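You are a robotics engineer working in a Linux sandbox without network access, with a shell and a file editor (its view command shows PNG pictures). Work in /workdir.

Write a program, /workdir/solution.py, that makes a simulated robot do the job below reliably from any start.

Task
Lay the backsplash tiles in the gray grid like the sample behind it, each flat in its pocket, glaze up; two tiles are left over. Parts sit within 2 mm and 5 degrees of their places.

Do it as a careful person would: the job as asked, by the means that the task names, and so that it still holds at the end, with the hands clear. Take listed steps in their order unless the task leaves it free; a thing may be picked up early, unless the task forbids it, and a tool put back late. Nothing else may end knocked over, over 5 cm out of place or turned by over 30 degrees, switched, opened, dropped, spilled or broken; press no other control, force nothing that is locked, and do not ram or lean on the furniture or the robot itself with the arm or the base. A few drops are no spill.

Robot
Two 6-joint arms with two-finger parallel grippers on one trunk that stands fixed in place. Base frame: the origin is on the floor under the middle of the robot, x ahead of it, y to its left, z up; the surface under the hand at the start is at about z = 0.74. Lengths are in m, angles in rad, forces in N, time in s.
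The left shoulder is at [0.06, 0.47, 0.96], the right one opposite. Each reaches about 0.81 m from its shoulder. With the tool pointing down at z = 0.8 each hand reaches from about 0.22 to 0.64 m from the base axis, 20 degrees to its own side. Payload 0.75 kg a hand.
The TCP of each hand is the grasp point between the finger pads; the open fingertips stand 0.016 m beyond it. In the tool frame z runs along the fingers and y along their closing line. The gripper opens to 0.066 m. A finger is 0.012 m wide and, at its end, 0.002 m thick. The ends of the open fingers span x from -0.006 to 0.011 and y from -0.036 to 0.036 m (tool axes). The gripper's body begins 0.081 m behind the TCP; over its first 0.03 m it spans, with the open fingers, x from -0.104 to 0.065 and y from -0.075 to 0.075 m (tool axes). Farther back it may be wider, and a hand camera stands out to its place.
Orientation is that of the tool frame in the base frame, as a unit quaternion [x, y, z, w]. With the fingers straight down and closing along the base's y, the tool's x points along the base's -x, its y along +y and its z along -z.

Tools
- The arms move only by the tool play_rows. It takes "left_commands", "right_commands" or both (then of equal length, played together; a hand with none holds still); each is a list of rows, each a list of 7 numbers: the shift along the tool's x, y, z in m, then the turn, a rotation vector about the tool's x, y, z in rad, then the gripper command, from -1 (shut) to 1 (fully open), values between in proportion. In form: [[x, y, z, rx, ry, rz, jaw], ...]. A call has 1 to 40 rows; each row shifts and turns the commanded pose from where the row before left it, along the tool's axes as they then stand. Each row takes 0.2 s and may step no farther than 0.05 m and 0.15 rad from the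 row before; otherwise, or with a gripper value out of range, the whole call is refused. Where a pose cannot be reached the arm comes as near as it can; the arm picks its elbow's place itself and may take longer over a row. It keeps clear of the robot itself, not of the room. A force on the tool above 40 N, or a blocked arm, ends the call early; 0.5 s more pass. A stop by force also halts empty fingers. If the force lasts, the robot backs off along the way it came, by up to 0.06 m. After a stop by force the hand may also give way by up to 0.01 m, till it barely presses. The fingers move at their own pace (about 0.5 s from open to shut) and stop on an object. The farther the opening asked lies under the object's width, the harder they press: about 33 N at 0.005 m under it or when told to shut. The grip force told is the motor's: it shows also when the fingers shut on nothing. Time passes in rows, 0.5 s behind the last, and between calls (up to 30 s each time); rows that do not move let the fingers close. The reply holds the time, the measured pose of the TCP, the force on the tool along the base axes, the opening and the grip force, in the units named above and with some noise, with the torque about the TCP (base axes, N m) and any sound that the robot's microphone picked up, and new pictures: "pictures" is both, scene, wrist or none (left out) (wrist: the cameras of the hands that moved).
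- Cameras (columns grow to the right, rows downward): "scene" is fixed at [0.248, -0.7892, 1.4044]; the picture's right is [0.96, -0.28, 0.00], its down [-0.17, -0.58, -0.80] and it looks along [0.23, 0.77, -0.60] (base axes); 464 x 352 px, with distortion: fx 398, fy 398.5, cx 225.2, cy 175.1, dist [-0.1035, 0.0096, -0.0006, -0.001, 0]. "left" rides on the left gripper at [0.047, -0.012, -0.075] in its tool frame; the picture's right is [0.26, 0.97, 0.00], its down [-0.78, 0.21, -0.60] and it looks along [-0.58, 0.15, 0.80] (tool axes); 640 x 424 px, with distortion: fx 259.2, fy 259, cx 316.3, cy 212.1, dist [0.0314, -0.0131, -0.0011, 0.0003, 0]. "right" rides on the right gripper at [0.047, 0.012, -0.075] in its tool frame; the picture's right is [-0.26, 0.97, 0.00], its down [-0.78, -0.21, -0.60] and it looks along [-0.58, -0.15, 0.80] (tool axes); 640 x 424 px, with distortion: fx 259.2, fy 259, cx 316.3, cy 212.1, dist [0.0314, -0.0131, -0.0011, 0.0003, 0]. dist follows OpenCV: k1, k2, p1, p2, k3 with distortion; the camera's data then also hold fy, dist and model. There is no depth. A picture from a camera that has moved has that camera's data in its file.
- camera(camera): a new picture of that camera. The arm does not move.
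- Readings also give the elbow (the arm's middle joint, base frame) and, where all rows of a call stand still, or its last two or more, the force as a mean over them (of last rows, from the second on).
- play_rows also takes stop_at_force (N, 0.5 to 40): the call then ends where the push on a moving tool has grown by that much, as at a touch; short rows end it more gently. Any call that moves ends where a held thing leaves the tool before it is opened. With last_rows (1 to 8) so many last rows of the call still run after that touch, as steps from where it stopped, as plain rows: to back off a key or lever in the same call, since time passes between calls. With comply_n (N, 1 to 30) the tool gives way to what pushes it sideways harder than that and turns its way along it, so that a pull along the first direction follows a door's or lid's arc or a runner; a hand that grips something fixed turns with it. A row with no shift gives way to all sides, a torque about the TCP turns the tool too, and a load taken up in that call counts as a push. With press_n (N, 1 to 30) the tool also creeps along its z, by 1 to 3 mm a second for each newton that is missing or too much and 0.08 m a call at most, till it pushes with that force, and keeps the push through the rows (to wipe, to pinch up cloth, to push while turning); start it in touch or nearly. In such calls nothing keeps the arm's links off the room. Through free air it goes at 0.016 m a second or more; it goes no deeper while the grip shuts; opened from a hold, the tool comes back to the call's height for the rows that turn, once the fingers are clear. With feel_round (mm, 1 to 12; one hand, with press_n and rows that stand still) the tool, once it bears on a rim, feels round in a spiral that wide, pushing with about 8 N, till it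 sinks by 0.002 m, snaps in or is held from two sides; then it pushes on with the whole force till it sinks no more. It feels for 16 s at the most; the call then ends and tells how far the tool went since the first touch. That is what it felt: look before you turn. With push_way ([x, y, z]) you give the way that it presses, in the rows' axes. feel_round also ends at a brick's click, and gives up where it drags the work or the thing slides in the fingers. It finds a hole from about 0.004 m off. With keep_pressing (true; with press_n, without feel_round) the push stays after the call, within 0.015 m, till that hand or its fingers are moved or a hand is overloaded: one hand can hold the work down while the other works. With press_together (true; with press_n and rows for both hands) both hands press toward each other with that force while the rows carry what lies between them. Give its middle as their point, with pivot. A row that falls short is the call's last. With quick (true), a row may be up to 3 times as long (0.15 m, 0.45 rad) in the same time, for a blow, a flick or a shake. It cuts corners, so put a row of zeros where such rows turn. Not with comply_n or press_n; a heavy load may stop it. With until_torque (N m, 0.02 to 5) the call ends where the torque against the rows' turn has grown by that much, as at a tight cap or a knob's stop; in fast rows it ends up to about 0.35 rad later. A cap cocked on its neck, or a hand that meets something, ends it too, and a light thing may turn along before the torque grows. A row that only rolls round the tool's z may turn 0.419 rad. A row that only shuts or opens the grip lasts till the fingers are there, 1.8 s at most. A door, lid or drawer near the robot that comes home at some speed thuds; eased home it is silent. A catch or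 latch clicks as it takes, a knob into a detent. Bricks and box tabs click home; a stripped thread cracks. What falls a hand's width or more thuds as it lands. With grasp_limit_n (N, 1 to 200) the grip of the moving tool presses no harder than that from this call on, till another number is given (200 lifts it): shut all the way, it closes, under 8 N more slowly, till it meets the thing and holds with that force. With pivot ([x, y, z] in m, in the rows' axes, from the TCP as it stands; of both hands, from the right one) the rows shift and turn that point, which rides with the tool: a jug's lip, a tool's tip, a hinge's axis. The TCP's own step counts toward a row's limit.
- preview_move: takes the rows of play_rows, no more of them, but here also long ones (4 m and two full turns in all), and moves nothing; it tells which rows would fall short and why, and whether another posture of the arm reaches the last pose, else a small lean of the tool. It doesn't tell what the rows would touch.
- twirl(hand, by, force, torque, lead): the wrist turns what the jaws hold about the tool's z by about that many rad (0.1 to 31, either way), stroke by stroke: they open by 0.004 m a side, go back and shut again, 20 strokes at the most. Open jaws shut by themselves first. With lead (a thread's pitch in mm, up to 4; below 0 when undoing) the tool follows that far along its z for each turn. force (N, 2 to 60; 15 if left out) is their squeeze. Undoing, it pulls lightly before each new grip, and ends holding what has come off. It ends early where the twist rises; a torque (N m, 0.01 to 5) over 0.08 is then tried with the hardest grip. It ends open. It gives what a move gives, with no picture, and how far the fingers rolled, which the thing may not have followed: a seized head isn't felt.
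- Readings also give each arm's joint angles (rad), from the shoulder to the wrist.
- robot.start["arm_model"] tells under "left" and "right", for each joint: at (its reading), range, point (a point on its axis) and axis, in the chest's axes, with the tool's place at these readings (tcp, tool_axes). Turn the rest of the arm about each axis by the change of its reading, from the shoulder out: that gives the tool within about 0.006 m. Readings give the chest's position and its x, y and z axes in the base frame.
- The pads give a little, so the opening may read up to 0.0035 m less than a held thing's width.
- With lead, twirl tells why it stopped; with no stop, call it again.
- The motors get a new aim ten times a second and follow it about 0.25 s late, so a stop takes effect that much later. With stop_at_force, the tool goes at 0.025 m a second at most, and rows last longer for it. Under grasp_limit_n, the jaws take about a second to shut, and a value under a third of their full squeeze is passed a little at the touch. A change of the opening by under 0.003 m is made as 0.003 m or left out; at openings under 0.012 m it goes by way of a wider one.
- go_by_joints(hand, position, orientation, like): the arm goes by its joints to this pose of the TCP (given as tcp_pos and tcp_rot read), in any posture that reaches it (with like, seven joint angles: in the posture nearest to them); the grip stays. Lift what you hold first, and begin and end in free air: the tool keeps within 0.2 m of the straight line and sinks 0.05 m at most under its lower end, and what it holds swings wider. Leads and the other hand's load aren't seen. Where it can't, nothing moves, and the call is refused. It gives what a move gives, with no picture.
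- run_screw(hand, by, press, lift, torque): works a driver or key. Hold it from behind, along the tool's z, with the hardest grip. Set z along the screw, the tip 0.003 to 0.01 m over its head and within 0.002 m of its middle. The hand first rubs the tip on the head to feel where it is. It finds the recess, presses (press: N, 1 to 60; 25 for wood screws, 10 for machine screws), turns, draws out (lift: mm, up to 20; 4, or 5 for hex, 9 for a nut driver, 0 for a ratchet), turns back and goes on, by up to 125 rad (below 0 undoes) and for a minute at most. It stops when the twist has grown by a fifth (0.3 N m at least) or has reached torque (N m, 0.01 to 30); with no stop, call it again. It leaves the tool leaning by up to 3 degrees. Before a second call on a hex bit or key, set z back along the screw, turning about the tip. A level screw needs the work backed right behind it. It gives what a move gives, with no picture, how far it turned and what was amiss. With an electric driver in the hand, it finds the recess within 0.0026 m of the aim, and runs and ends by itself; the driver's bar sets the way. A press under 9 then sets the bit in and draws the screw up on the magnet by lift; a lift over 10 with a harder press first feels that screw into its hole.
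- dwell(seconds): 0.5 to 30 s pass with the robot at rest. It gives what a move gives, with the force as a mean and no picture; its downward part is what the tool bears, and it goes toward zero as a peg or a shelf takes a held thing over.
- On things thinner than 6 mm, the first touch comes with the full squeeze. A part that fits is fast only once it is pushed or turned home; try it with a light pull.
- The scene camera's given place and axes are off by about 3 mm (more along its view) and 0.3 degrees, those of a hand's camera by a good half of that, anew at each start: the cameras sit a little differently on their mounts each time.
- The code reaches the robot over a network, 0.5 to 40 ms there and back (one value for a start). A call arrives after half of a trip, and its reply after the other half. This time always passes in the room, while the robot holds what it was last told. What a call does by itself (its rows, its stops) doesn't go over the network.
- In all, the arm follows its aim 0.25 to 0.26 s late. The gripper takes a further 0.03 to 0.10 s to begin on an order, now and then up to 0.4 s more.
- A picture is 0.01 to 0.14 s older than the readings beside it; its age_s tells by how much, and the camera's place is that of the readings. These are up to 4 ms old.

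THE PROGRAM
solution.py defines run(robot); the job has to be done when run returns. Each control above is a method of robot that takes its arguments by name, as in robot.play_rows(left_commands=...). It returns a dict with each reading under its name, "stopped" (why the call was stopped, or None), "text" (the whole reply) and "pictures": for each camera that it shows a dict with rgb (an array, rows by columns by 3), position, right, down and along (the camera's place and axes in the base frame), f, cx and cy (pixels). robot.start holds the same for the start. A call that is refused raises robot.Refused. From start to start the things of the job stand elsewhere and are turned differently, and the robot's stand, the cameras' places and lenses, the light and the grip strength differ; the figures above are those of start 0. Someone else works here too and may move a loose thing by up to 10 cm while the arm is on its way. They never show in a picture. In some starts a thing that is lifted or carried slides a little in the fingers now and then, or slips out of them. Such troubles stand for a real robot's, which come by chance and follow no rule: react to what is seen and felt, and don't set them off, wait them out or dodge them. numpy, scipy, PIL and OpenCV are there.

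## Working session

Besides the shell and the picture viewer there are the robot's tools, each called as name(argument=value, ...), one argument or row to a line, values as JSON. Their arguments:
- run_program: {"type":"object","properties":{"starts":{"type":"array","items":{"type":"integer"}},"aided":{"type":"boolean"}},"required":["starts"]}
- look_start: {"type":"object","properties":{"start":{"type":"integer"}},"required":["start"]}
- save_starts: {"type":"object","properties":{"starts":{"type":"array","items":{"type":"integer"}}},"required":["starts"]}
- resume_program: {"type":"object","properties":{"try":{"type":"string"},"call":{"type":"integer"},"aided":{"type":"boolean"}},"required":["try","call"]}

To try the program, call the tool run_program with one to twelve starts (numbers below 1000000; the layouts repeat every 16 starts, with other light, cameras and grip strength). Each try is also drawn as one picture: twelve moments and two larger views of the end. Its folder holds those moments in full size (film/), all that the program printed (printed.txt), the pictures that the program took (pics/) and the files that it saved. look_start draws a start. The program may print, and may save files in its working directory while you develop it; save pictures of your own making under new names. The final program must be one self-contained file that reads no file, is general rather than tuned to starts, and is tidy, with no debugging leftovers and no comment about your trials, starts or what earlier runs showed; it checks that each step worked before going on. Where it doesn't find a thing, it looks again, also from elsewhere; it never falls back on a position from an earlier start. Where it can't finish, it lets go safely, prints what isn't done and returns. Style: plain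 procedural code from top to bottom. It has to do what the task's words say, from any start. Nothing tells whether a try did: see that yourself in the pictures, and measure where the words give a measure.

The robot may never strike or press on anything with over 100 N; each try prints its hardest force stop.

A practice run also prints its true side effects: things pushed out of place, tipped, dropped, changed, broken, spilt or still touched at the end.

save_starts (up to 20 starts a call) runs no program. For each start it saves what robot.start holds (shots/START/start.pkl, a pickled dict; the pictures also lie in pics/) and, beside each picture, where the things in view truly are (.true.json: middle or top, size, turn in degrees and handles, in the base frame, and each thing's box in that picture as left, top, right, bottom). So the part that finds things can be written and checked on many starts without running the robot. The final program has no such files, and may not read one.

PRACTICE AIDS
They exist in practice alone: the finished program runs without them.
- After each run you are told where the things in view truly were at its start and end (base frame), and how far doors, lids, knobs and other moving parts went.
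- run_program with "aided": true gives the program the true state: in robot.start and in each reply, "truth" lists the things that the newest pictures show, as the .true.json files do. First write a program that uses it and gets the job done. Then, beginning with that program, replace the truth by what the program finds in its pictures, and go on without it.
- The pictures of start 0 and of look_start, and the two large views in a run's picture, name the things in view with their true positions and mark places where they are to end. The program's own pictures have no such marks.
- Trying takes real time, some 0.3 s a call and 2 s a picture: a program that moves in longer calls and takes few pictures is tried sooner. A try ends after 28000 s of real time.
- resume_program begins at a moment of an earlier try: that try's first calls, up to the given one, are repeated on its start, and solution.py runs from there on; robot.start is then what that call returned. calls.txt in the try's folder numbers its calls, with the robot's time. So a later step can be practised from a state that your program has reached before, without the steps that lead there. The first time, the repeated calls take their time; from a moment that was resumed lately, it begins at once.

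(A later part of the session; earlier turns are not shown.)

```bash
cd /workdir; cat runs/005_start12/printed.txt | cut -c1-200
```

```text
dwell    11.9 [0 0 0 0 0 0] [-6 -5  0  7 10  2] [ 1.1 -3.2  2.3] [-6.0, -8.5, 0.7] [0.13, 0.0, -0.01]
dwell    12.9 [0 0 0 0 0 0] [-4 -5  0  7 10  2] [ 1.1 -3.   2.4] [-6.0, -8.2, 1.1] [0.09, -0.01, -0.05]
dwell    14.0 [0 0 0 0 0 0] [-4 -5 -2  7 10  2] [ 0.9 -2.7  2.4] [-5.0, -7.8, -0.8] [0.09, 0.01, -0.06]
dwell    15.0 [0 0 0 0 0 0] [-4 -5 -2  7 10  2] [ 0.9 -2.6  2.5] [-5.1, -6.2, 0.1] [0.07, 0.0, -0.06]
dwell    16.0 [0 0 0 0 0 0] [-4 -3 -4  7 10  2] [ 0.9 -2.4  2.5] [-5.0, -6.2, 1.0] [0.09, 0.05, -0.06]
dwell    17.0 [0 0 0 0 0 0] [-4 -3 -4  7 10  2] [ 0.9 -2.3  2.5] [-4.7, -5.7, 1.3] [0.08, 0.0, -0.08]
dwell    18.1 [0 0 0 0 0 0] [-4 -3 -4  7 10  2] [ 0.9 -2.2  2.6] [-4.5, -5.6, 1.1] [0.1, 0.03, 0.02]
dwell    19.1 [0 0 0 0 0 0] [-4 -3 -4  7 10  2] [ 0.9 -2.2  2.4] [-4.2, -6.4, 0.9] [0.09, 0.01, -0.08]
dwell    20.1 [0 0 0 0 0 0] [-4 -3 -6  7 10  2] [ 0.9 -2.   2.4] [-3.8, -5.5, 1.7] [0.07, 0.05, -0.04]
dwell    21.1 [0 0 0 0 0 0] [-4 -3 -6  7 10  2] [ 0.9 -1.9  2.4] [-3.4, -4.8, -0.2] [0.05, 0.02, -0.07]
dwell    22.2 [0 0 0 0 0 0] [-4 -3 -6  7 10  2] [ 0.9 -1.8  2.4] [-3.6, -5.9, 0.8] [0.05, 0.04, -0.06]
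dwell    23.2 [0 0 0 0 0 0] [-4 -1 -6  7 10  2] [ 0.9 -1.7  2.4] [-3.5, -3.7, 1.1] [0.05, 0.0, -0.05]
dwell    24.2 [0 0 0 0 0 0] [-4 -1 -6  7 10  2] [ 0.9 -1.7  2.4] [-2.3, -4.4, 0.0] [0.08, 0.03, -0.04]
dwell    25.2 [0 0 0 0 0 0] [-4 -1 -7  7 10  2] [ 0.7 -1.4  2.7] [-3.0, -2.9, 1.1] [0.09, -0.01, -0.02]
dwell5   30.8 [0 0 0 0 0 0] [-2 -1 -7  7 10  2] [ 0.6 -1.   2.5] [-3.2, -3.4, 0.3] [0.05, 0.03, -0.04]
dwell5   36.3 [0 0 0 0 0 0] [-2  1 -9  5 10  2] [ 0.6 -1.   2.4] [-2.6, -2.7, 1.0] [0.02, 0.02, -0.04]
dwell5   41.8 [0 0 0 0 0 0] [-2  1 -9  5 10  0] [ 0.4 -0.8  2.2] [-2.1, -2.2, 0.7] [0.0, -0.01, -0.03]
dwell5   47.3 [0 0 0 0 0 0] [ -1   2 -11   5  10   0] [ 0.3 -0.7  1.9] [-1.0, -1.4, 0.8] [0.03, 0.04, -0.05]
zero1    48.0 [0 0 0 0 0 0] [ -1   2 -11   5  10   0] [ 0.3 -0.7  1.9] [-1.4, -1.7, 0.1] [0.03, -0.01, -0.01]
zero1    48.8 [0 0 0 0 0 0] [ -1   2 -11   5  10   0] [ 0.3 -0.7  1.9] [-0.1, -1.7, 0.7] [0.0, 0.03, -0.06]
zero1    49.5 [0 0 0 0 0 0] [ -1   2 -11   5  10   0] [ 0.5 -0.5  1.7] [-1.4, -1.4, 0.1] [0.01, 0.02, -0.08]
zero1    50.2 [0 0 0 0 0 0] [ -1   2 -11   5  10   0] [ 0.4 -0.5  1.7] [-1.5, -1.6, 0.6] [0.03, 0.02, -0.02]
zero1    51.0 [0 0 0 0 0 0] [ -1   2 -11   5  10   0] [ 0.4 -0.5  1.7] [-1.0, -1.5, 1.2] [0.04, -0.02, -0.03]
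zero1    51.7 [0 0 0 0 0 0] [ -1   2 -11   5  10   0] [ 0.4 -0.5  1.6] [-0.7, -2.0, 1.2] [0.03, 0.03, 0.0]
zero1    52.4 [0 0 0 0 0 0] [ -1   2 -11   5  10   0] [ 0.4 -0.5  1.6] [0.8, 1.7, 0.7] [-0.06, 0.09, -0.01]
zero1    53.1 [0 0 0 0 0 0] [ -1   2 -11   5  10   0] [ 0.4 -0.5  1.5] [1.1, 1.4, 0.5] [-0.05, 0.04, -0.07]
zero1    53.9 [0 0 0 0 0 0] [-1  2 -9  5 10  0] [ 0.4 -0.5  1.4] [0.1, 0.6, 0.4] [-0.01, 0.07, -0.07]
zero1    54.6 [0 0 0 0 0 0] [-1  2 -9  5 10  0] [ 0.3 -0.5  1.4] [1.0, 0.0, -0.2] [-0.03, 0.07, -0.07]
zero1    55.3 [0 0 0 0 0 0] [-1  2 -9  5 10  0] [ 0.3 -0.6  1.3] [1.4, 0.7, 0.3] [-0.07, 0.05, -0.07]
zero1    56.0 [0 0 0 0 0 0] [-1  2 -9  5 10  0] [ 0.3 -0.6  1.2] [-0.3, 0.1, -0.1] [-0.05, 0.04, -0.06]
zero8    58.1 [0 0 0 0 0 0] [-1  2 -9  5 10  0] [ 0.1 -0.6  1.1] [1.0, 0.8, 0.1] [-0.03, 0.05, -0.03]
zero8    60.3 [0 0 0 0 0 0] [-1  2 -9  5 10  0] [ 0.  -0.6  0.9] [0.5, 1.3, 0.5] [-0.03, 0.02, 0.01]
zero8    62.4 [0 0 0 0 0 0] [-1  2 -9  5 10  0] [ 0.  -0.7  0.8] [0.5, -0.7, 0.7] [-0.01, 0.02, -0.06]
zero8    64.5 [0 0 0 0 0 0] [-1  2 -9  5 10  0] [-0.1 -0.7  0.7] [0.6, 1.3, 0.2] [0.0, 0.01, -0.02]
zero8    66.6 [0 0 0 0 0 0] [-1  2 -9  5 10  0] [-0.1 -0.7  0.6] [1.0, 0.3, 0.0] [-0.02, 0.06, -0.03]
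zero8    68.8 [0 0 0 0 0 0] [-1  2 -7  5 10  0] [-0.2 -0.8  0.3] [0.4, 0.2, 0.0] [0.0, 0.03, -0.01]
dwell    69.8 [0 0 0 0 0 0] [-1  2 -7  5 10  0] [-0.2 -0.8  0.3] [0.9, 0.1, -0.4] [0.0, 0.06, -0.07]
dwell    70.8 [0 0 0 0 0 0] [-1  2 -7  5 10  0] [-0.3 -0.8  0.2] [-0.1, -0.2, 0.3] [-0.02, 0.06, -0.06]
dwell    71.8 [0 0 0 0 0 0] [-1  2 -7  5 10  0] [-0.3 -0.8  0.2] [0.1, 0.1, 0.1] [0.0, 0.01, -0.04]
dwell    72.8 [0 0 0 0 0 0] [-1  2 -7  5 10  0] [-0.3 -0.8  0.1] [0.6, 0.0, 0.3] [-0.04, 0.01, -0.05]
dwell    73.9 [0 0 0 0 0 0] [-1  2 -7  5 10  0] [-0.3 -0.8  0.1] [-0.1, 0.0, -0.1] [0.03, 0.05, 0.0]
dwell    74.9 [0 0 0 0 0 0] [-1  2 -7  5 10  0] [-0.3 -0.8  0.1] [0.2, 0.2, 0.8] [0.01, 0.02, -0.02]
jaw      75.8 [0 0 0 0 0 0] [-1  2  3  2  5  0] [-1.2 -2.8 -3.1] [-3.4, -3.8, -0.2] [0.04, -0.05, -0.01]
jaw      76.7 [0 0 0 0 0 0] [-1  2  3  2  6  0] [-1.1 -2.9 -3. ] [-3.4, -4.6, -0.5] [0.09, 0.01, 0.04]
jaw      77.7 [0 0 0 0 0 0] [-1  2  1  0  6  0] [-0.9 -2.9 -2.8] [-2.7, -4.2, 0.4] [0.04, 0.04, 0.03]
jaw      78.6 [0 0 0 0 0 0] [-1  4  1 -2  6  2] [-0.7 -2.6 -2.7] [-0.6, -1.3, -0.5] [-0.01, 0.05, 0.01]
jaw      79.5 [0 0 0 0 0 0] [-1  4 -7  2  6  2] [ 0.4 -0.2  0.3] [1.9, 3.4, 0.0] [0.0, 0.11, -0.08]
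jaw      80.4 [0 0 0 0 0 0] [-1  2 -7  2 10  2] [ 0.1 -1.1  0.1] [-2.7, -3.3, -0.7] [0.04, -0.01, 0.06]
jaw      81.4 [0 0 0 0 0 0] [-1  4 -7  4  3  0] [0.3 0.1 0.1] [0.7, 2.0, 0.1] [0.07, -0.05, 0.02]
jaw      82.3 [0 0 0 0 0 0] [-1  4 -7  4  5  0] [ 0.2 -0.1 -0. ] [1.2, 1.6, -0.4] [0.03, 0.0, 0.04]
left     83.4 [0 0 0 0 0 0] [-1  4 -7  4  5  0] [ 0.1 -0.2 -0.1] [0.4, 1.4, -0.2] [0.03, 0.0, -0.01]
left     84.5 [0 0 0 0 0 0] [-1  4 -7  4  5  0] [ 0.1 -0.2 -0.2] [1.6, 1.0, -0.7] [0.03, -0.02, 0.05]
left     85.7 [0 0 0 0 0 0] [-1  4 -6  4  5  0] [ 0.  -0.3 -0.2] [1.2, 1.5, 0.5] [0.04, -0.03, 0.01]
left     86.8 [0 0 0 0 0 0] [-1  4 -6  4  5  0] [ 0.  -0.3 -0.3] [1.9, 2.1, 0.2] [0.03, -0.04, 0.02]
left     87.9 [0 0 0 0 0 0] [-1  4 -6  4  5  0] [-0.1 -0.4 -0.4] [0.2, 0.7, -0.5] [0.05, -0.03, 0.03]
left     89.0 [0 0 0 0 0 0] [-1  4 -6  4  5  0] [-0.1 -0.5 -0.3] [0.8, 0.8, 0.4] [0.03, 0.03, 0.02]
dict_keys(['stopped', 'text', 'taken', 'truth', 'pictures']) taken
down     93.5 [0 0 0 0 0 0] [ -1   1 -16   5  12  -4] [0.7 1.1 4. ] [0.4, 0.3, 0.6] [-0.04, 0.07, 0.02]
down     98.0 [0 0 0 0 0 0] [ -1  -1 -11   5   8  -2] [0.6 0.8 4.2] [1.7, 2.3, 1.8] [-0.08, 0.11, -0.01]
down     102.4 [0 0 0 0 0 0] [ -1  -3 -14   5  10  -2] [0.7 1.5 5.8] [-1.1, 0.0, 1.8] [-0.04, 0.08, 0.04]
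down     106.9 [0 0 0 0 0 0] [  1  -3 -13   5  10   0] [0.4 1.2 5.7] [2.4, 1.9, 1.9] [-0.05, 0.09, 0.02]
down     111.3 [0 0 0 0 0 0] [  1  -5 -13   5  12  -2] [0.4 1.3 6.7] [0.1, 0.0, 0.5] [-0.03, 0.11, 0.01]
down     115.8 [0 0 0 0 0 0] [ 1 -8 -6  4  8  2] [0.  0.8 6.1] [1.2, 0.1, 2.1] [-0.05, 0.09, 0.02]
down     120.2 [0 0 0 0 0 0] [ 1 -8 -2  4  8  2] [-0.9  0.1  4.8] [2.6, 2.7, 0.8] [-0.04, 0.07, 0.0]
down     124.7 [0 0 0 0 0 0] [  1 -15   1   4   6   3] [-0.8  0.8  8.1] [1.5, 1.4, 1.3] [-0.03, 0.07, 0.0]
downf    127.3 [0 0 0 0 0 0] [  3 -13   3   4   6   2] [-1.2  0.2  6.9] [0.0, -0.2, 1.3] [-0.07, 0.06, 0.0]
downf    130.0 [0 0 0 0 0 0] [  3 -13   0   4   8   2] [-1.2  0.6  7.9] [2.8, 1.7, 1.7] [-0.07, 0.09, -0.02]
downf    132.6 [0 0 0 0 0 0] [  3 -13   0   4  10   3] [-1.2  0.7  7.7] [-0.6, -0.5, 2.0] [-0.06, 0.11, 0.02]
downf    135.3 [0 0 0 0 0 0] [  3 -13   0   4   6   3] [-1.2  1.1  7.4] [2.6, 2.4, 2.1] [-0.03, 0.09, 0.0]
downf    137.9 [0 0 0 0 0 0] [  3 -13   0   5  13   2] [-2.1  0.3  7.4] [0.1, -2.0, 1.1] [-0.04, 0.06, 0.05]
downf    140.6 [0 0 0 0 0 0] [ 3 -6 -9  7 17 -2] [-1.7  1.1  6.7] [-2.2, -3.8, 1.4] [-0.06, 0.09, 0.0]
downf    143.2 [0 0 0 0 0 0] [  3 -10  -9   5  13  -2] [-0.9  2.1  8.6] [0.2, -0.9, 2.3] [-0.06, 0.1, 0.01]
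downf    145.9 [0 0 0 0 0 0] [  3 -12  -7   4  10   2] [-0.9  2.2  9.1] [0.8, 1.6, 1.7] [-0.03, 0.09, 0.04]
dither   152.5 [0 0 0 0 0 0] [ 6  2  5  0 10  7] [-4.4 -0.8 -3.2] [-3.4, -3.1, -0.3] [0.02, 0.05, -0.08]
dither   159.2 [0 0 0 0 0 0] [3 1 5 2 1 5] [-2.2 -0.7 -2.2] [1.8, 2.3, -0.5] [-0.05, 0.1, 0.02]
dither   165.8 [0 0 0 0 0 0] [5 1 0 2 3 2] [-3.   1.1 -0.3] [2.7, 2.9, 0.8] [-0.08, 0.09, 0.01]
dither   172.5 [0 0 0 0 0 0] [ 5  7  3 -2  8  5] [-3.6 -1.7 -5.7] [-4.0, -4.4, -1.3] [0.07, 0.01, -0.01]
dither   179.1 [0 0 0 0 0 0] [ 5  2 -2 -2  1  7] [-1.8  0.6 -1.2] [3.5, 3.6, -0.4] [0.05, 0.02, 0.0]
dither   185.8 [0 0 0 0 0 0] [ 6  4 14 -2 -6  7] [-4.3 -0.7 -6.6] [4.2, 5.3, -1.9] [0.03, -0.01, 0.04]
dither   192.4 [0 0 0 0 0 0] [5 2 0 0 6 3] [-2.8  0.4 -0.8] [0.8, 1.9, 0.2] [-0.03, 0.08, -0.01]
dither   199.1 [0 0 0 0 0 0] [ 5  2  5 -2  1  3] [-3.4 -0.2 -3.1] [-0.7, -0.4, -0.4] [-0.01, 0.05, 0.01]
```

```bash
cd /workdir; ls; ls dev runs; cat dev/kin.py dev/exphead.py
```

```text
dev
pics
runs
shots
solution.py
start0
dev:
a.png
b.png
c1.png
c2.png
c3.png
camerr.py
crop.py
e2.py
e3.py
exphead.py
fit1.py
fmask.py
fmask2.py
kfit.py
kfit2.py
kin.py
lib.py
m.png
m2.png
mont.py
prof.png
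reach.py
resid.py
sc0.png
sc1.png
sc2.png
sc3.png
summ.py
tr_004_start0.pkl
tr_004_start12.pkl
track.py
tri.py
vis.py

runs:
002_start1
003_start0
004_start0
004_start12
005_start12
import numpy as np
from scipy.spatial.transform import Rotation as Ro
SIDE={'left':1,'right':-1}
def rx(a): c,s=np.cos(a),np.sin(a);return np.array([[1,0,0],[0,c,-s],[0,s,c]])
def ry(a): c,s=np.cos(a),np.sin(a);return np.array([[c,0,s],[0,1,0],[-s,0,c]])
def rz(a): c,s=np.cos(a),np.sin(a);return np.array([[c,-s,0],[s,c,0],[0,0,1]])
CT=np.array([[0,0,1],[0,1,0],[-1,0,0.]])
LO=np.array([-3.054,-1.815,0.035,-3.054,-1.833,-3.054]);HI=np.array([3.054,1.2217,3.107,3.054,2.199,3.054])
def fk(h,q):
    s=SIDE[h]
    A=rz(-s*q[0])@ry(q[1]);e=np.array([0.06,0.47*s,0.96])+A@[0.06,0,0.3]
    B=A@ry(q[2]-np.pi/2);w=e+B[:,0]*0.3
    R=B@rx(-s*q[3])@ry(q[4])@rx(-s*q[5])@CT
    return w+0.1997*R[:,2],R
def ik(h,p,R):
    s=SIDE[h];w=p-0.1997*R[:,2]-[0.06,0.47*s,0.96]
    psi=np.arctan2(w[1],w[0]);r=np.hypot(w[0],w[1]);d=np.hypot(r,w[2]);L=np.hypot(.06,.3)
    if d>=L+0.3: return None
    el=np.arctan2(w[2],r)+np.arccos((L*L+d*d-0.09)/(2*L*d))
    q2=np.arctan2(.3,.06)-el
    pitch=-np.arctan2(w[2]-L*np.sin(el),r-L*np.cos(el))
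    M=(rz(psi)@ry(pitch)).T@R@CT.T
    return np.array([-s*psi,q2,pitch-q2+np.pi/2,-s*np.arctan2(M[1,0],-M[2,0]),np.arccos(np.clip(M[0,0],-1,1)),-s*np.arctan2(M[0,1],M[0,2])])
def att(yaw,tilt):
    "tool x toward heading yaw, fingers leaning out by tilt"
    return rz(yaw)@ry(-tilt)@np.diag([1.,-1,-1])
def rv(R): return Ro.from_matrix(R).as_rotvec()
def rot(v): return Ro.from_rotvec(v).as_matrix()
import pickle,time
class X:
    def __init__(s,robot):
        s.robot=robot;st=robot.start;s.log=[];s.r=st
        s.cmd={h:(np.array(st[h+'_tcp_pos']),Ro.from_quat(st[h+'_tcp_rot']).as_matrix()) for h in SIDE}
        s.jaw={h:1. for h in SIDE}
    def q(s,h): return np.delete(np.array(s.r[h+'_joint angles']),2)
    def qc(s,h):
        q=ik(h,*s.cmd[h]);m=s.q(h);return q+np.round((m-q)/2/np.pi)*2*np.pi
    def play(s,h,poses,pic=None,tag='',hold=2,**k):
        rows=[]
        for p,R in poses:
            p0,R0=s.cmd[h];rows.append([*map(float,R0.T@(p-p0)),*map(float,rv(R0.T@R)),s.jaw[h]]);s.cmd[h]=(p,R)
        rows+=[[0,0,0,0,0,0,s.jaw[h]]]*hold
        while len(rows)>40:
            s.robot.play_rows(**{h+'_commands':rows[:36]});rows=rows[36:]
        if pic:k['pictures']=pic
        s.r=r=s.robot.play_rows(**{h+'_commands':rows},**k)
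        s.log.append(dict(h=h,cmd=s.cmd[h],r=r,tag=tag))
        if r['stopped']:print('STOP',tag,r['stopped'],r['text'][:300])
        return r
    def goq(s,h,q,n=None,**k):
        q0=s.qc(h)
        if n is None:
            n=1
            while True:
                P=[fk(h,q0+(q-q0)*i/n) for i in range(n+1)]
                if all(np.linalg.norm(a[0]-b[0])<0.03 and np.linalg.norm(rv(a[1].T@b[1]))<0.14 for a,b in zip(P,P[1:])):break
                n+=1
        return s.play(h,[fk(h,q0+(q-q0)*i/n) for i in range(1,n+1)],**k)
    def line(s,h,p,R=None,step=0.02,**k):
        p0,R0=s.cmd[h];p=np.array(p,float);R=R0 if R is None else R;v=rv(R0.T@R)
        n=int(max(1,np.ceil(np.linalg.norm(p-p0)/step),np.ceil(np.linalg.norm(v)/0.14)))
        return s.play(h,[(p0+(p-p0)*i/n,R0@rot(v*i/n)) for i in range(1,n+1)],**k)
    def save(s): pickle.dump(s.log,open('log.pkl','wb'))
```

```bash
cd /workdir; cat dev/vis.py; cat dev/kfit2.py; cat dev/reach.py; cat dev/lib.py
```

```text
import numpy as np,cv2
from kin import *
PITCH=0.028
PAT={'large cream':(0,0,3,2),'short brown':(3,0,1,2),'square teal':(4,0,2,2),'short black':(6,0,2,1),'square white':(6,1,2,2),'short white':(0,2,1,2),'square black':(1,2,2,2),'short teal':(3,2,2,1),'small yellow':(5,2,1,1),'long brown':(3,3,3,1),'small teal':(6,3,1,1),'small cream':(7,3,1,1)}
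BLADE=np.array([[10.8,0,16],[10.8,1.2,16],[1.6,0,15.5],[21,5,-38],[21,21,-38],[-35,12,-64],[-20,5,-48],[10,34,-64]])/1000
ROOT=np.array([[28,4,-40],[26,34,-42],[31,5,-54],[33,21,-53],[25,3.5,-64],[27,21,-62],[0,6,-68],[0,30,-66],[-10,9,-50]])/1000
def pose(R=np.eye(3),p=(0,0,0)):
    T=np.eye(4);T[:3,:3]=R;T[:3,3]=p;return T
def inv(T): return pose(T[:3,:3].T,-T[:3,:3].T@T[:3,3])
def carry(T,P): return P@T[:3,:3].T+T[:3,3]
def twist(x): return pose(rot(x[3:6]),x[:3])
def untwist(T): return np.r_[T[:3,3],rv(T[:3,:3])]
def campose(p): return pose(Ro.from_matrix(np.array([p['right'],p['down'],p['along']]).T).as_matrix(),p['position'])
def project(p,Q):
    z=np.maximum(Q[...,2],2e-3);x=Q[...,0]/z;y=Q[...,1]/z
    k1,k2,p1,p2,k3=p['dist'];r2=np.minimum(x*x+y*y,2.6);g=1+r2*(k1+r2*(k2+r2*k3))
    xc,yc=np.clip(x,-2,2),np.clip(y,-2,2)
    return np.stack([p['f']*(x*g+2*p1*xc*yc+p2*(r2+2*xc*xc))+p['cx'],p['fy']*(y*g+p1*(r2+2*yc*yc)+2*p2*xc*yc)+p['cy']],-1)
def sample(img,uv,interp=cv2.INTER_LINEAR):
    sh=uv.shape[:-1];uv=np.clip(uv,-1e4,1e4).astype(np.float32).reshape(-1,sh[-1] if len(sh)>1 else 1,2)
    return cv2.remap(img,uv,None,interp,borderMode=cv2.BORDER_CONSTANT).reshape(sh+img.shape[2:])
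def finger_mask(p,mount,width):
    m=np.zeros(p['rgb'].shape[:2],np.uint8)
    for s in(-1,1):
        for B in(BLADE,ROOT):
            u=project(p,carry(inv(mount),(B+[0,width/2,0])*[1,s,1]))
            cv2.fillConvexPoly(m,cv2.convexHull(u.round().astype(np.int32)),1)
    return m
def view(p,mount=None,width=None,pad=3):
    v={k:p[k] for k in('f','fy','cx','cy','dist','rgb')}
    v['col']=p['rgb'].astype(np.float32);v['gray']=v['col'].mean(2)
    m=np.zeros(v['gray'].shape,np.uint8) if mount is None else finger_mask(p,mount,width)
    m[[0,-1]]=1;m[:,[0,-1]]=1
    v['free']=cv2.distanceTransform(1-m,cv2.DIST_L2,3)-pad
    return v
def rib_points():
    seen=set();P=[];D=[]
    own=np.full((10,6),-1)
    for k,(c,r,w,h) in enumerate(PAT.values()): own[c+1:c+w+1,r+1:r+h+1]=k
    for c in range(9):
        for r in range(5):
            for t in(.2,.4,.6,.8):
                if own[c,r+1]!=own[c+1,r+1]: P.append([c-4,2-r-t,0]);D.append([0,1,0])
                if own[c+1,r]!=own[c+1,r+1]: P.append([c+t-4,2-r,0]);D.append([1,0,0])
    return np.array(P)*PITCH,np.array(D,float)
RIBP,RIBD=rib_points()
RIB=np.array([[-1,0],[1,0],[-1,2],[1,2],[-.2,4],[.2,4]])/1000
def grid_edges(eye,inset=0.0):
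    "points, directions and the way toward the bright side"
    N=np.cross(RIBD,[0,0,1.]);out=[]
    V=RIBP[:,None]+RIB[None,:,:1]*N[:,None]+RIB[None,:,1:]*[0,0,1.]
    a=((V-eye)*N[:,None]).sum(2)/(eye[2]-V[...,2]);i=np.arange(len(V))
    P=[V[i,a.argmax(1)],V[i,a.argmin(1)]];D=[RIBD,RIBD];B=[N,-N];K=[np.zeros(len(V))]*2
    for n,half,other in(((1,0),.124,.068),((-1,0),.124,.068),((0,1),.068,.124),((0,-1),.068,.124)):
        n=np.array([*n,0.]);d=np.cross(n,[0,0,1.]);t=np.arange(-other+.006,other-.005,.007)[:,None]
        P.append(n*(half-inset)+t*d);D.append(0*t+d);B.append(0*t-n);K.append(np.ones(len(t)))
    P,D,B,K=np.vstack(P),np.vstack(D),np.vstack(B),np.concatenate(K)
    tan=((eye-P)*B).sum(1)/eye[2]
    shift=np.where(K>0,.0008*(1+abs(tan)-np.hypot(1,tan))*(tan>0),np.interp(tan,[-.3,-.05,.05,.2,.45,1.3],[-.1,.3,.28,0,-.15,-.3])/1000)
    return P+B*shift[:,None],D,B,K
def frame_edges(v,T,P,D,B):
    "T: model -> camera"
    Q=carry(T,P);u=project(v,Q);t=project(v,carry(T,P+D*1e-3))-u
    t/=np.linalg.norm(t,axis=1,keepdims=True)+1e-9;n=t[:,::-1]*[1,-1]
    n*=np.where(((project(v,carry(T,P+B*1e-3))-u)*n).sum(1)<0,-1,1)[:,None]
    return Q,u,t,n
def profiles(img,u,t,n,reach,step=0.5):
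    s=np.arange(-reach-1,reach+1.01,step)
    uv=u[:,None]+s[None,:,None]*n[:,None]
    return s,sum(sample(img,uv+k*t[:,None],cv2.INTER_CUBIC) for k in(-2,-1,0,1,2))/5
def peaks(s,g,reach):
    i=np.argmax(g*np.exp(-.5*(s/reach)**2),1);r=np.arange(len(g));j=np.clip(i,1,len(s)-2)
    a,b,c=g[r,j-1],g[r,j],g[r,j+1]
    off=s[j]+np.clip(.5*(a-c)/np.minimum(a-2*b+c,-1e-6),-1,1)*(s[1]-s[0])
    return off,np.where((i==j)&(b>=a)&(b>=c),b,0)
def jac(v,Q,n):
    "image shift along n for a twist of the points in the camera frame"
    G=np.stack([((project(v,Q+e*1e-5)-project(v,Q-e*1e-5))*n).sum(1)/2e-5 for e in np.eye(3)],1)
    return np.hstack([G,np.cross(Q,G)])
def fit_grid(v,T,reaches=(6,4,3,2,2,2),dbg=None):
    for reach in reaches:
        P,D,B,K=grid_edges(inv(T)[:3,3])
        Q,u,t,n=frame_edges(v,T,P,D,B)
        ok=(sample(v['free'],u)>1)&(Q[:,2]>.02)
        if ok.sum()<30:return None
        P,D,B,K,Q,u,t,n=[a[ok] for a in(P,D,B,K,Q,u,t,n)]
        s,pr=profiles(v['gray'],u,t,n,reach);g=pr[:,4:]-pr[:,:-4]
        off,st=peaks(s[2:-2],g,reach)
        w0=np.clip(st/40,0,1)*(st>10)*np.where(K>0,.5,1);J=jac(v,Q,n);x=np.zeros(6)
        for it in range(6):
            w=w0/(1+((off-J@x)/(reach/(2 if it<2 else 4)))**2)**2 if it else w0
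            H=J.T@(J*w[:,None]);x=np.linalg.solve(H+np.diag([1e3]*3+[1e2]*3),J.T@(w*off))
        T=twist(x)@T;res=off-J@x
    good=(w0>0)&(abs(res)<.8)
    if dbg is not None:dbg.update(u=u,n=n,off=off,res=res,w=w0,K=K,P=P,B=B,Q=Q,st=st)
    return T,good.mean(),good.sum(),H
def search_grid(v,T,span=0.06,turn=10,res=0.002,top=3):
    X,Y=np.meshgrid(np.arange(-.14-span,.14+span,res),np.arange(-.084-span,.084+span,res))
    tx,ty=np.meshgrid(np.arange(-.14,.14,res/4),np.arange(-.084,.084,res/4))
    tp=((abs(tx)<.124)&(abs(ty)<.068)).astype(np.float32)
    for p,d in zip(RIBP,RIBD): tp[(abs(tx-p[0])<.0015+d[0]*.0042)&(abs(ty-p[1])<.0015+d[1]*.0042)]=0
    tp=cv2.GaussianBlur(cv2.resize(tp,None,fx=.25,fy=.25,interpolation=cv2.INTER_AREA),(0,0),1)
    tp-=tp.mean();out=[]
    img=cv2.GaussianBlur(v['col'].min(2),(0,0),.8)
    for a in np.radians(np.arange(-turn,turn+.1,2)):
        Ta=T@pose(rz(a));Q=carry(Ta,np.stack([X,Y,0*X],-1));u=project(v,Q)
        m=((sample(v['free'],u)>0)&(Q[...,2]>.02)).astype(np.float32);I=cv2.GaussianBlur(sample(img,u)*m,(0,0),1)/(cv2.GaussianBlur(m,(0,0),1)+1e-6)*m/255
        c=lambda A,B:cv2.matchTemplate(A,B,cv2.TM_CCORR)
        one=np.ones_like(tp);N=c(m,one)+1;sI=c(I,one);sT=c(m,tp)
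        S=(c(I,tp)-sI*sT/N)/np.sqrt(np.maximum(c(I*I,one)-sI**2/N,1e-2)*np.maximum(c(m,tp*tp)-sT**2/N,1e-2))*(N/tp.size)**.25
        j,i=np.unravel_index(S.argmax(),S.shape)
        out.append((S[j,i],Ta@pose(p=[i*res-span,j*res-span,0])))
    return [o[1] for o in sorted(out,key=lambda o:-o[0])[:top]]
def draw(v,d):
    im=cv2.resize(v['rgb'][:,:,::-1],None,fx=2,fy=2)
    for u,n,o,r,w in zip(d['u'],d['n'],d['off'],d['res'],d['w']):
        q=(u+n*o)*2+.5;cv2.circle(im,tuple(int(a) for a in q.round()),1,(0,200,0) if w>0 and abs(r)<.8 else (0,0,255),-1)
    return im
from kfit import *
for run in sys.argv[1:]:
  L=pickle.load(open(f'tr_{run}.pkl','rb'))
  for h in SIDE:
    E=[e for e in L if e['h']==h and 'd' in e and e['tag']=='rand' and e['n']>150 and e['fr']>.55]
    Q=[np.delete(np.array(e['r'][h+'_joint angles']),2) for e in E];Gv=[grav(h,q) for q in Q]
    for name,use in(('off+cam+xy',[0,1,2,3,4,5,12,13,14,18,19]),('+camrot',[0,1,2,3,4,5,12,13,14,18,19,15,16,17]),('+sag',[0,1,2,3,4,5,12,13,14,18,19,7,8,9,10]),('+world',[0,1,2,3,4,5,12,13,14,18,19,20,21,22]),('all',list(range(5+1))+[7,8,9,10]+list(range(12,23)))):
        def f(y):
            x=np.zeros(24);x[use]=y
            r=[];rr=[]
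            for e,q,g in zip(E,Q,Gv):
                dq=x[:6]+x[6:12]*g
                p0,R0=fk(h,q);p,R=fk(h,q+dq);D=pose(R,p)@inv(pose(R0,p0))
                Cp=e['G']@twist(x[18:24])@inv(e['G'])@D@e['C']@twist(x[12:18])
                t=untwist(inv(Cp)@e['Ct']);Hh=e['H']
                S=np.linalg.inv(Hh)*1.0+np.diag([.0003]*3+[.001]*3)**2
                r.append(np.linalg.solve(np.linalg.cholesky(S),t))
                Tp=Cp@inv(e['M']);Tt=e['Ct']@inv(e['M']);rr.append(np.r_[(Tp[:3,3]-Tt[:3,3])*1000,np.degrees(rv(Tp[:3,:3]@Tt[:3,:3].T))])
            f.rr=np.array(rr)
            return np.r_[np.ravel(r),x[12:15]/.002,x[15:18]/.003,x*1]
        o=least_squares(f,np.zeros(len(use)),loss='soft_l1');f(o.x);x=np.zeros(24);x[use]=o.x
        print(run,h,name,len(E),round(o.cost,1),'med',(np.median(abs(f.rr),0)*1.48).round(2),'off',np.degrees(x[:6]).round(2),'k',np.degrees(x[7:11]).round(2),(x[12:15]*1000).round(1),np.degrees(x[15:18]).round(2),(x[18:21]*1000).round(1),np.degrees(x[21:]).round(2))
    print(np.c_[f.rr.round(2),[e['fr'] for e in E],[e['n'] for e in E]][np.abs(f.rr).max(1)>1])
from lib import *
PAT={'large cream':(0,0,3,2),'short brown':(3,0,1,2),'square teal':(4,0,2,2),'short black':(6,0,2,1),'square white':(6,1,2,2),'short white':(0,2,1,2),'square black':(1,2,2,2),'short teal':(3,2,2,1),'small yellow':(5,2,1,1),'long brown':(3,3,3,1),'small teal':(6,3,1,1),'small cream':(7,3,1,1)}
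def truth(s):
    th={}
    for c in ['scene','left','right']:
        for t in json.load(open(f'../shots/{s}/pics/000_{c}.true.json'))['things']: th[t['name']]=t
    return th
def slack(tip,z,side):
    w=tip-0.2157*z-np.array([0.06,0.47*side,0.96])
    ez=0.3058*np.sin(0.153+0.03);ex=0.3058*np.cos(0.153+0.03)
    return ex+np.sqrt(max(0.09-(w[2]-ez)**2,0))-np.hypot(*w[:2])
def mint(tip,yaws,margin=0.008):
    best=(99,None)
    for side in(1,-1):
        for y in yaws:
            for t in range(0,80):
                z=np.array([np.sin(np.radians(t))*np.cos(y),np.sin(np.radians(t))*np.sin(y),-np.cos(np.radians(t))])
                if slack(tip,z,side)>margin:
                    if t<best[0]:best=(t,'L' if side>0 else 'R',round(np.degrees(y))%360)
                    break
    return best
if __name__=='__main__':
  print('   ',' '.join(f'{n[:2]+n.split()[1][:3]:>6}' for n in PAT))
  for s in range(16):
    th=truth(s);g=th['laying grid'];a=np.radians(g['yaw']);u=np.array([np.cos(a),np.sin(a),0]);v=np.array([-np.sin(a),np.cos(a),0])
    o=[];o2=[]
    for n,(c,r,w,h) in PAT.items():
        p=np.array(g['centre'])+u*(c+w/2-4)*.028+v*(2-r-h/2)*.028;p[2]=0.764
        ys=[a,a+np.pi]+([a+np.pi/2,a-np.pi/2] if w<3 else [])
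        b=mint(p,ys);o.append(f'{b[0]:>4}{b[1] or "-"} ')
        t=th.get(n+' tile')
        if t:
            y=np.radians(t['yaw']);p=np.array(t['centre']);p[2]=.748
            b=mint(p,[y,y+np.pi]+([y+np.pi/2,y-np.pi/2] if w<3 else []));o2.append(f'{b[0]:>4}{b[1] or "-"} ')
        else:o2.append('    ? ')
    print(f'{s:2d} P',' '.join(o),g['centre'][:2],g['yaw']);print('   T',' '.join(o2))
import json,pickle,numpy as np,cv2
from scipy.optimize import least_squares
from scipy.spatial.transform import Rotation as Ro
np.set_printoptions(precision=4,suppress=True,linewidth=180)
def loadpic(f):
    p=json.load(open(f[:-4]+'.json'));p={k:(np.array(v,float) if isinstance(v,list) else v) for k,v in p.items()}
    p['rgb']=cv2.imread(f)[:,:,::-1].copy();return p
def Kof(p): return np.array([[p['f'],0,p['cx']],[0,p['fy'],p['cy']],[0,0,1]])
def Rof(p): return Ro.from_matrix(np.array([p['right'],p['down'],p['along']]).T).as_matrix()
def proj(p,R,c,P):
    Q=(np.asarray(P,float).reshape(-1,3)-c)@R
    return cv2.projectPoints(Q,np.zeros(3),np.zeros(3),Kof(p),np.array(p['dist'],float))[0][:,0]
def rays(p,R,uv):
    n=cv2.undistortPoints(np.asarray(uv,float).reshape(-1,1,2),Kof(p),np.array(p['dist'],float))[:,0]
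    return np.c_[n,np.ones(len(n))]@R.T
def plot(xs,yss,title='',size=(440,300),xt=None,yr=None):
    im=np.full((size[1],size[0],3),255,np.uint8)
    xs=np.asarray(xs,float);yss=[np.asarray(y,float) for y in yss]
    y0,y1=yr if yr else (min(np.nanmin(y) for y in yss),max(np.nanmax(y) for y in yss))
    X=lambda x:((x-xs.min())/(xs.max()-xs.min())*(size[0]-50)+40)
    Y=lambda y:(size[1]-20-(y-y0)/(y1-y0+1e-12)*(size[1]-40))
    for t in (xt if xt is not None else np.linspace(xs.min(),xs.max(),6)):
        cv2.line(im,(int(X(t)),20),(int(X(t)),size[1]-20),(220,220,220));cv2.putText(im,f'{t:.3g}',(int(X(t))-8,size[1]-5),0,0.35,(0,0,0))
    for t in np.linspace(y0,y1,5):
        cv2.line(im,(40,int(Y(t))),(size[0]-10,int(Y(t))),(220,220,220));cv2.putText(im,f'{t:.3g}',(0,int(Y(t))),0,0.35,(0,0,0))
    for y,c in zip(yss,[(0,0,200),(0,150,0),(200,0,0),(0,0,0),(200,0,200),(0,160,160)]*3):
        cv2.polylines(im,[np.c_[X(xs),Y(y)].astype(np.int32)],False,c,1,cv2.LINE_AA)
    cv2.putText(im,title,(45,13),0,0.45,(0,0,0));return im
def sheet(ims,cols):
    ims=list(ims);H=max(i.shape[0] for i in ims);W=max(i.shape[1] for i in ims)
    ims=[cv2.copyMakeBorder(i,0,H-i.shape[0],0,W-i.shape[1],0) for i in ims]
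    while len(ims)%cols: ims.append(np.zeros_like(ims[0]))
    return np.vstack([np.hstack(ims[i:i+cols]) for i in range(0,len(ims),cols)])
```

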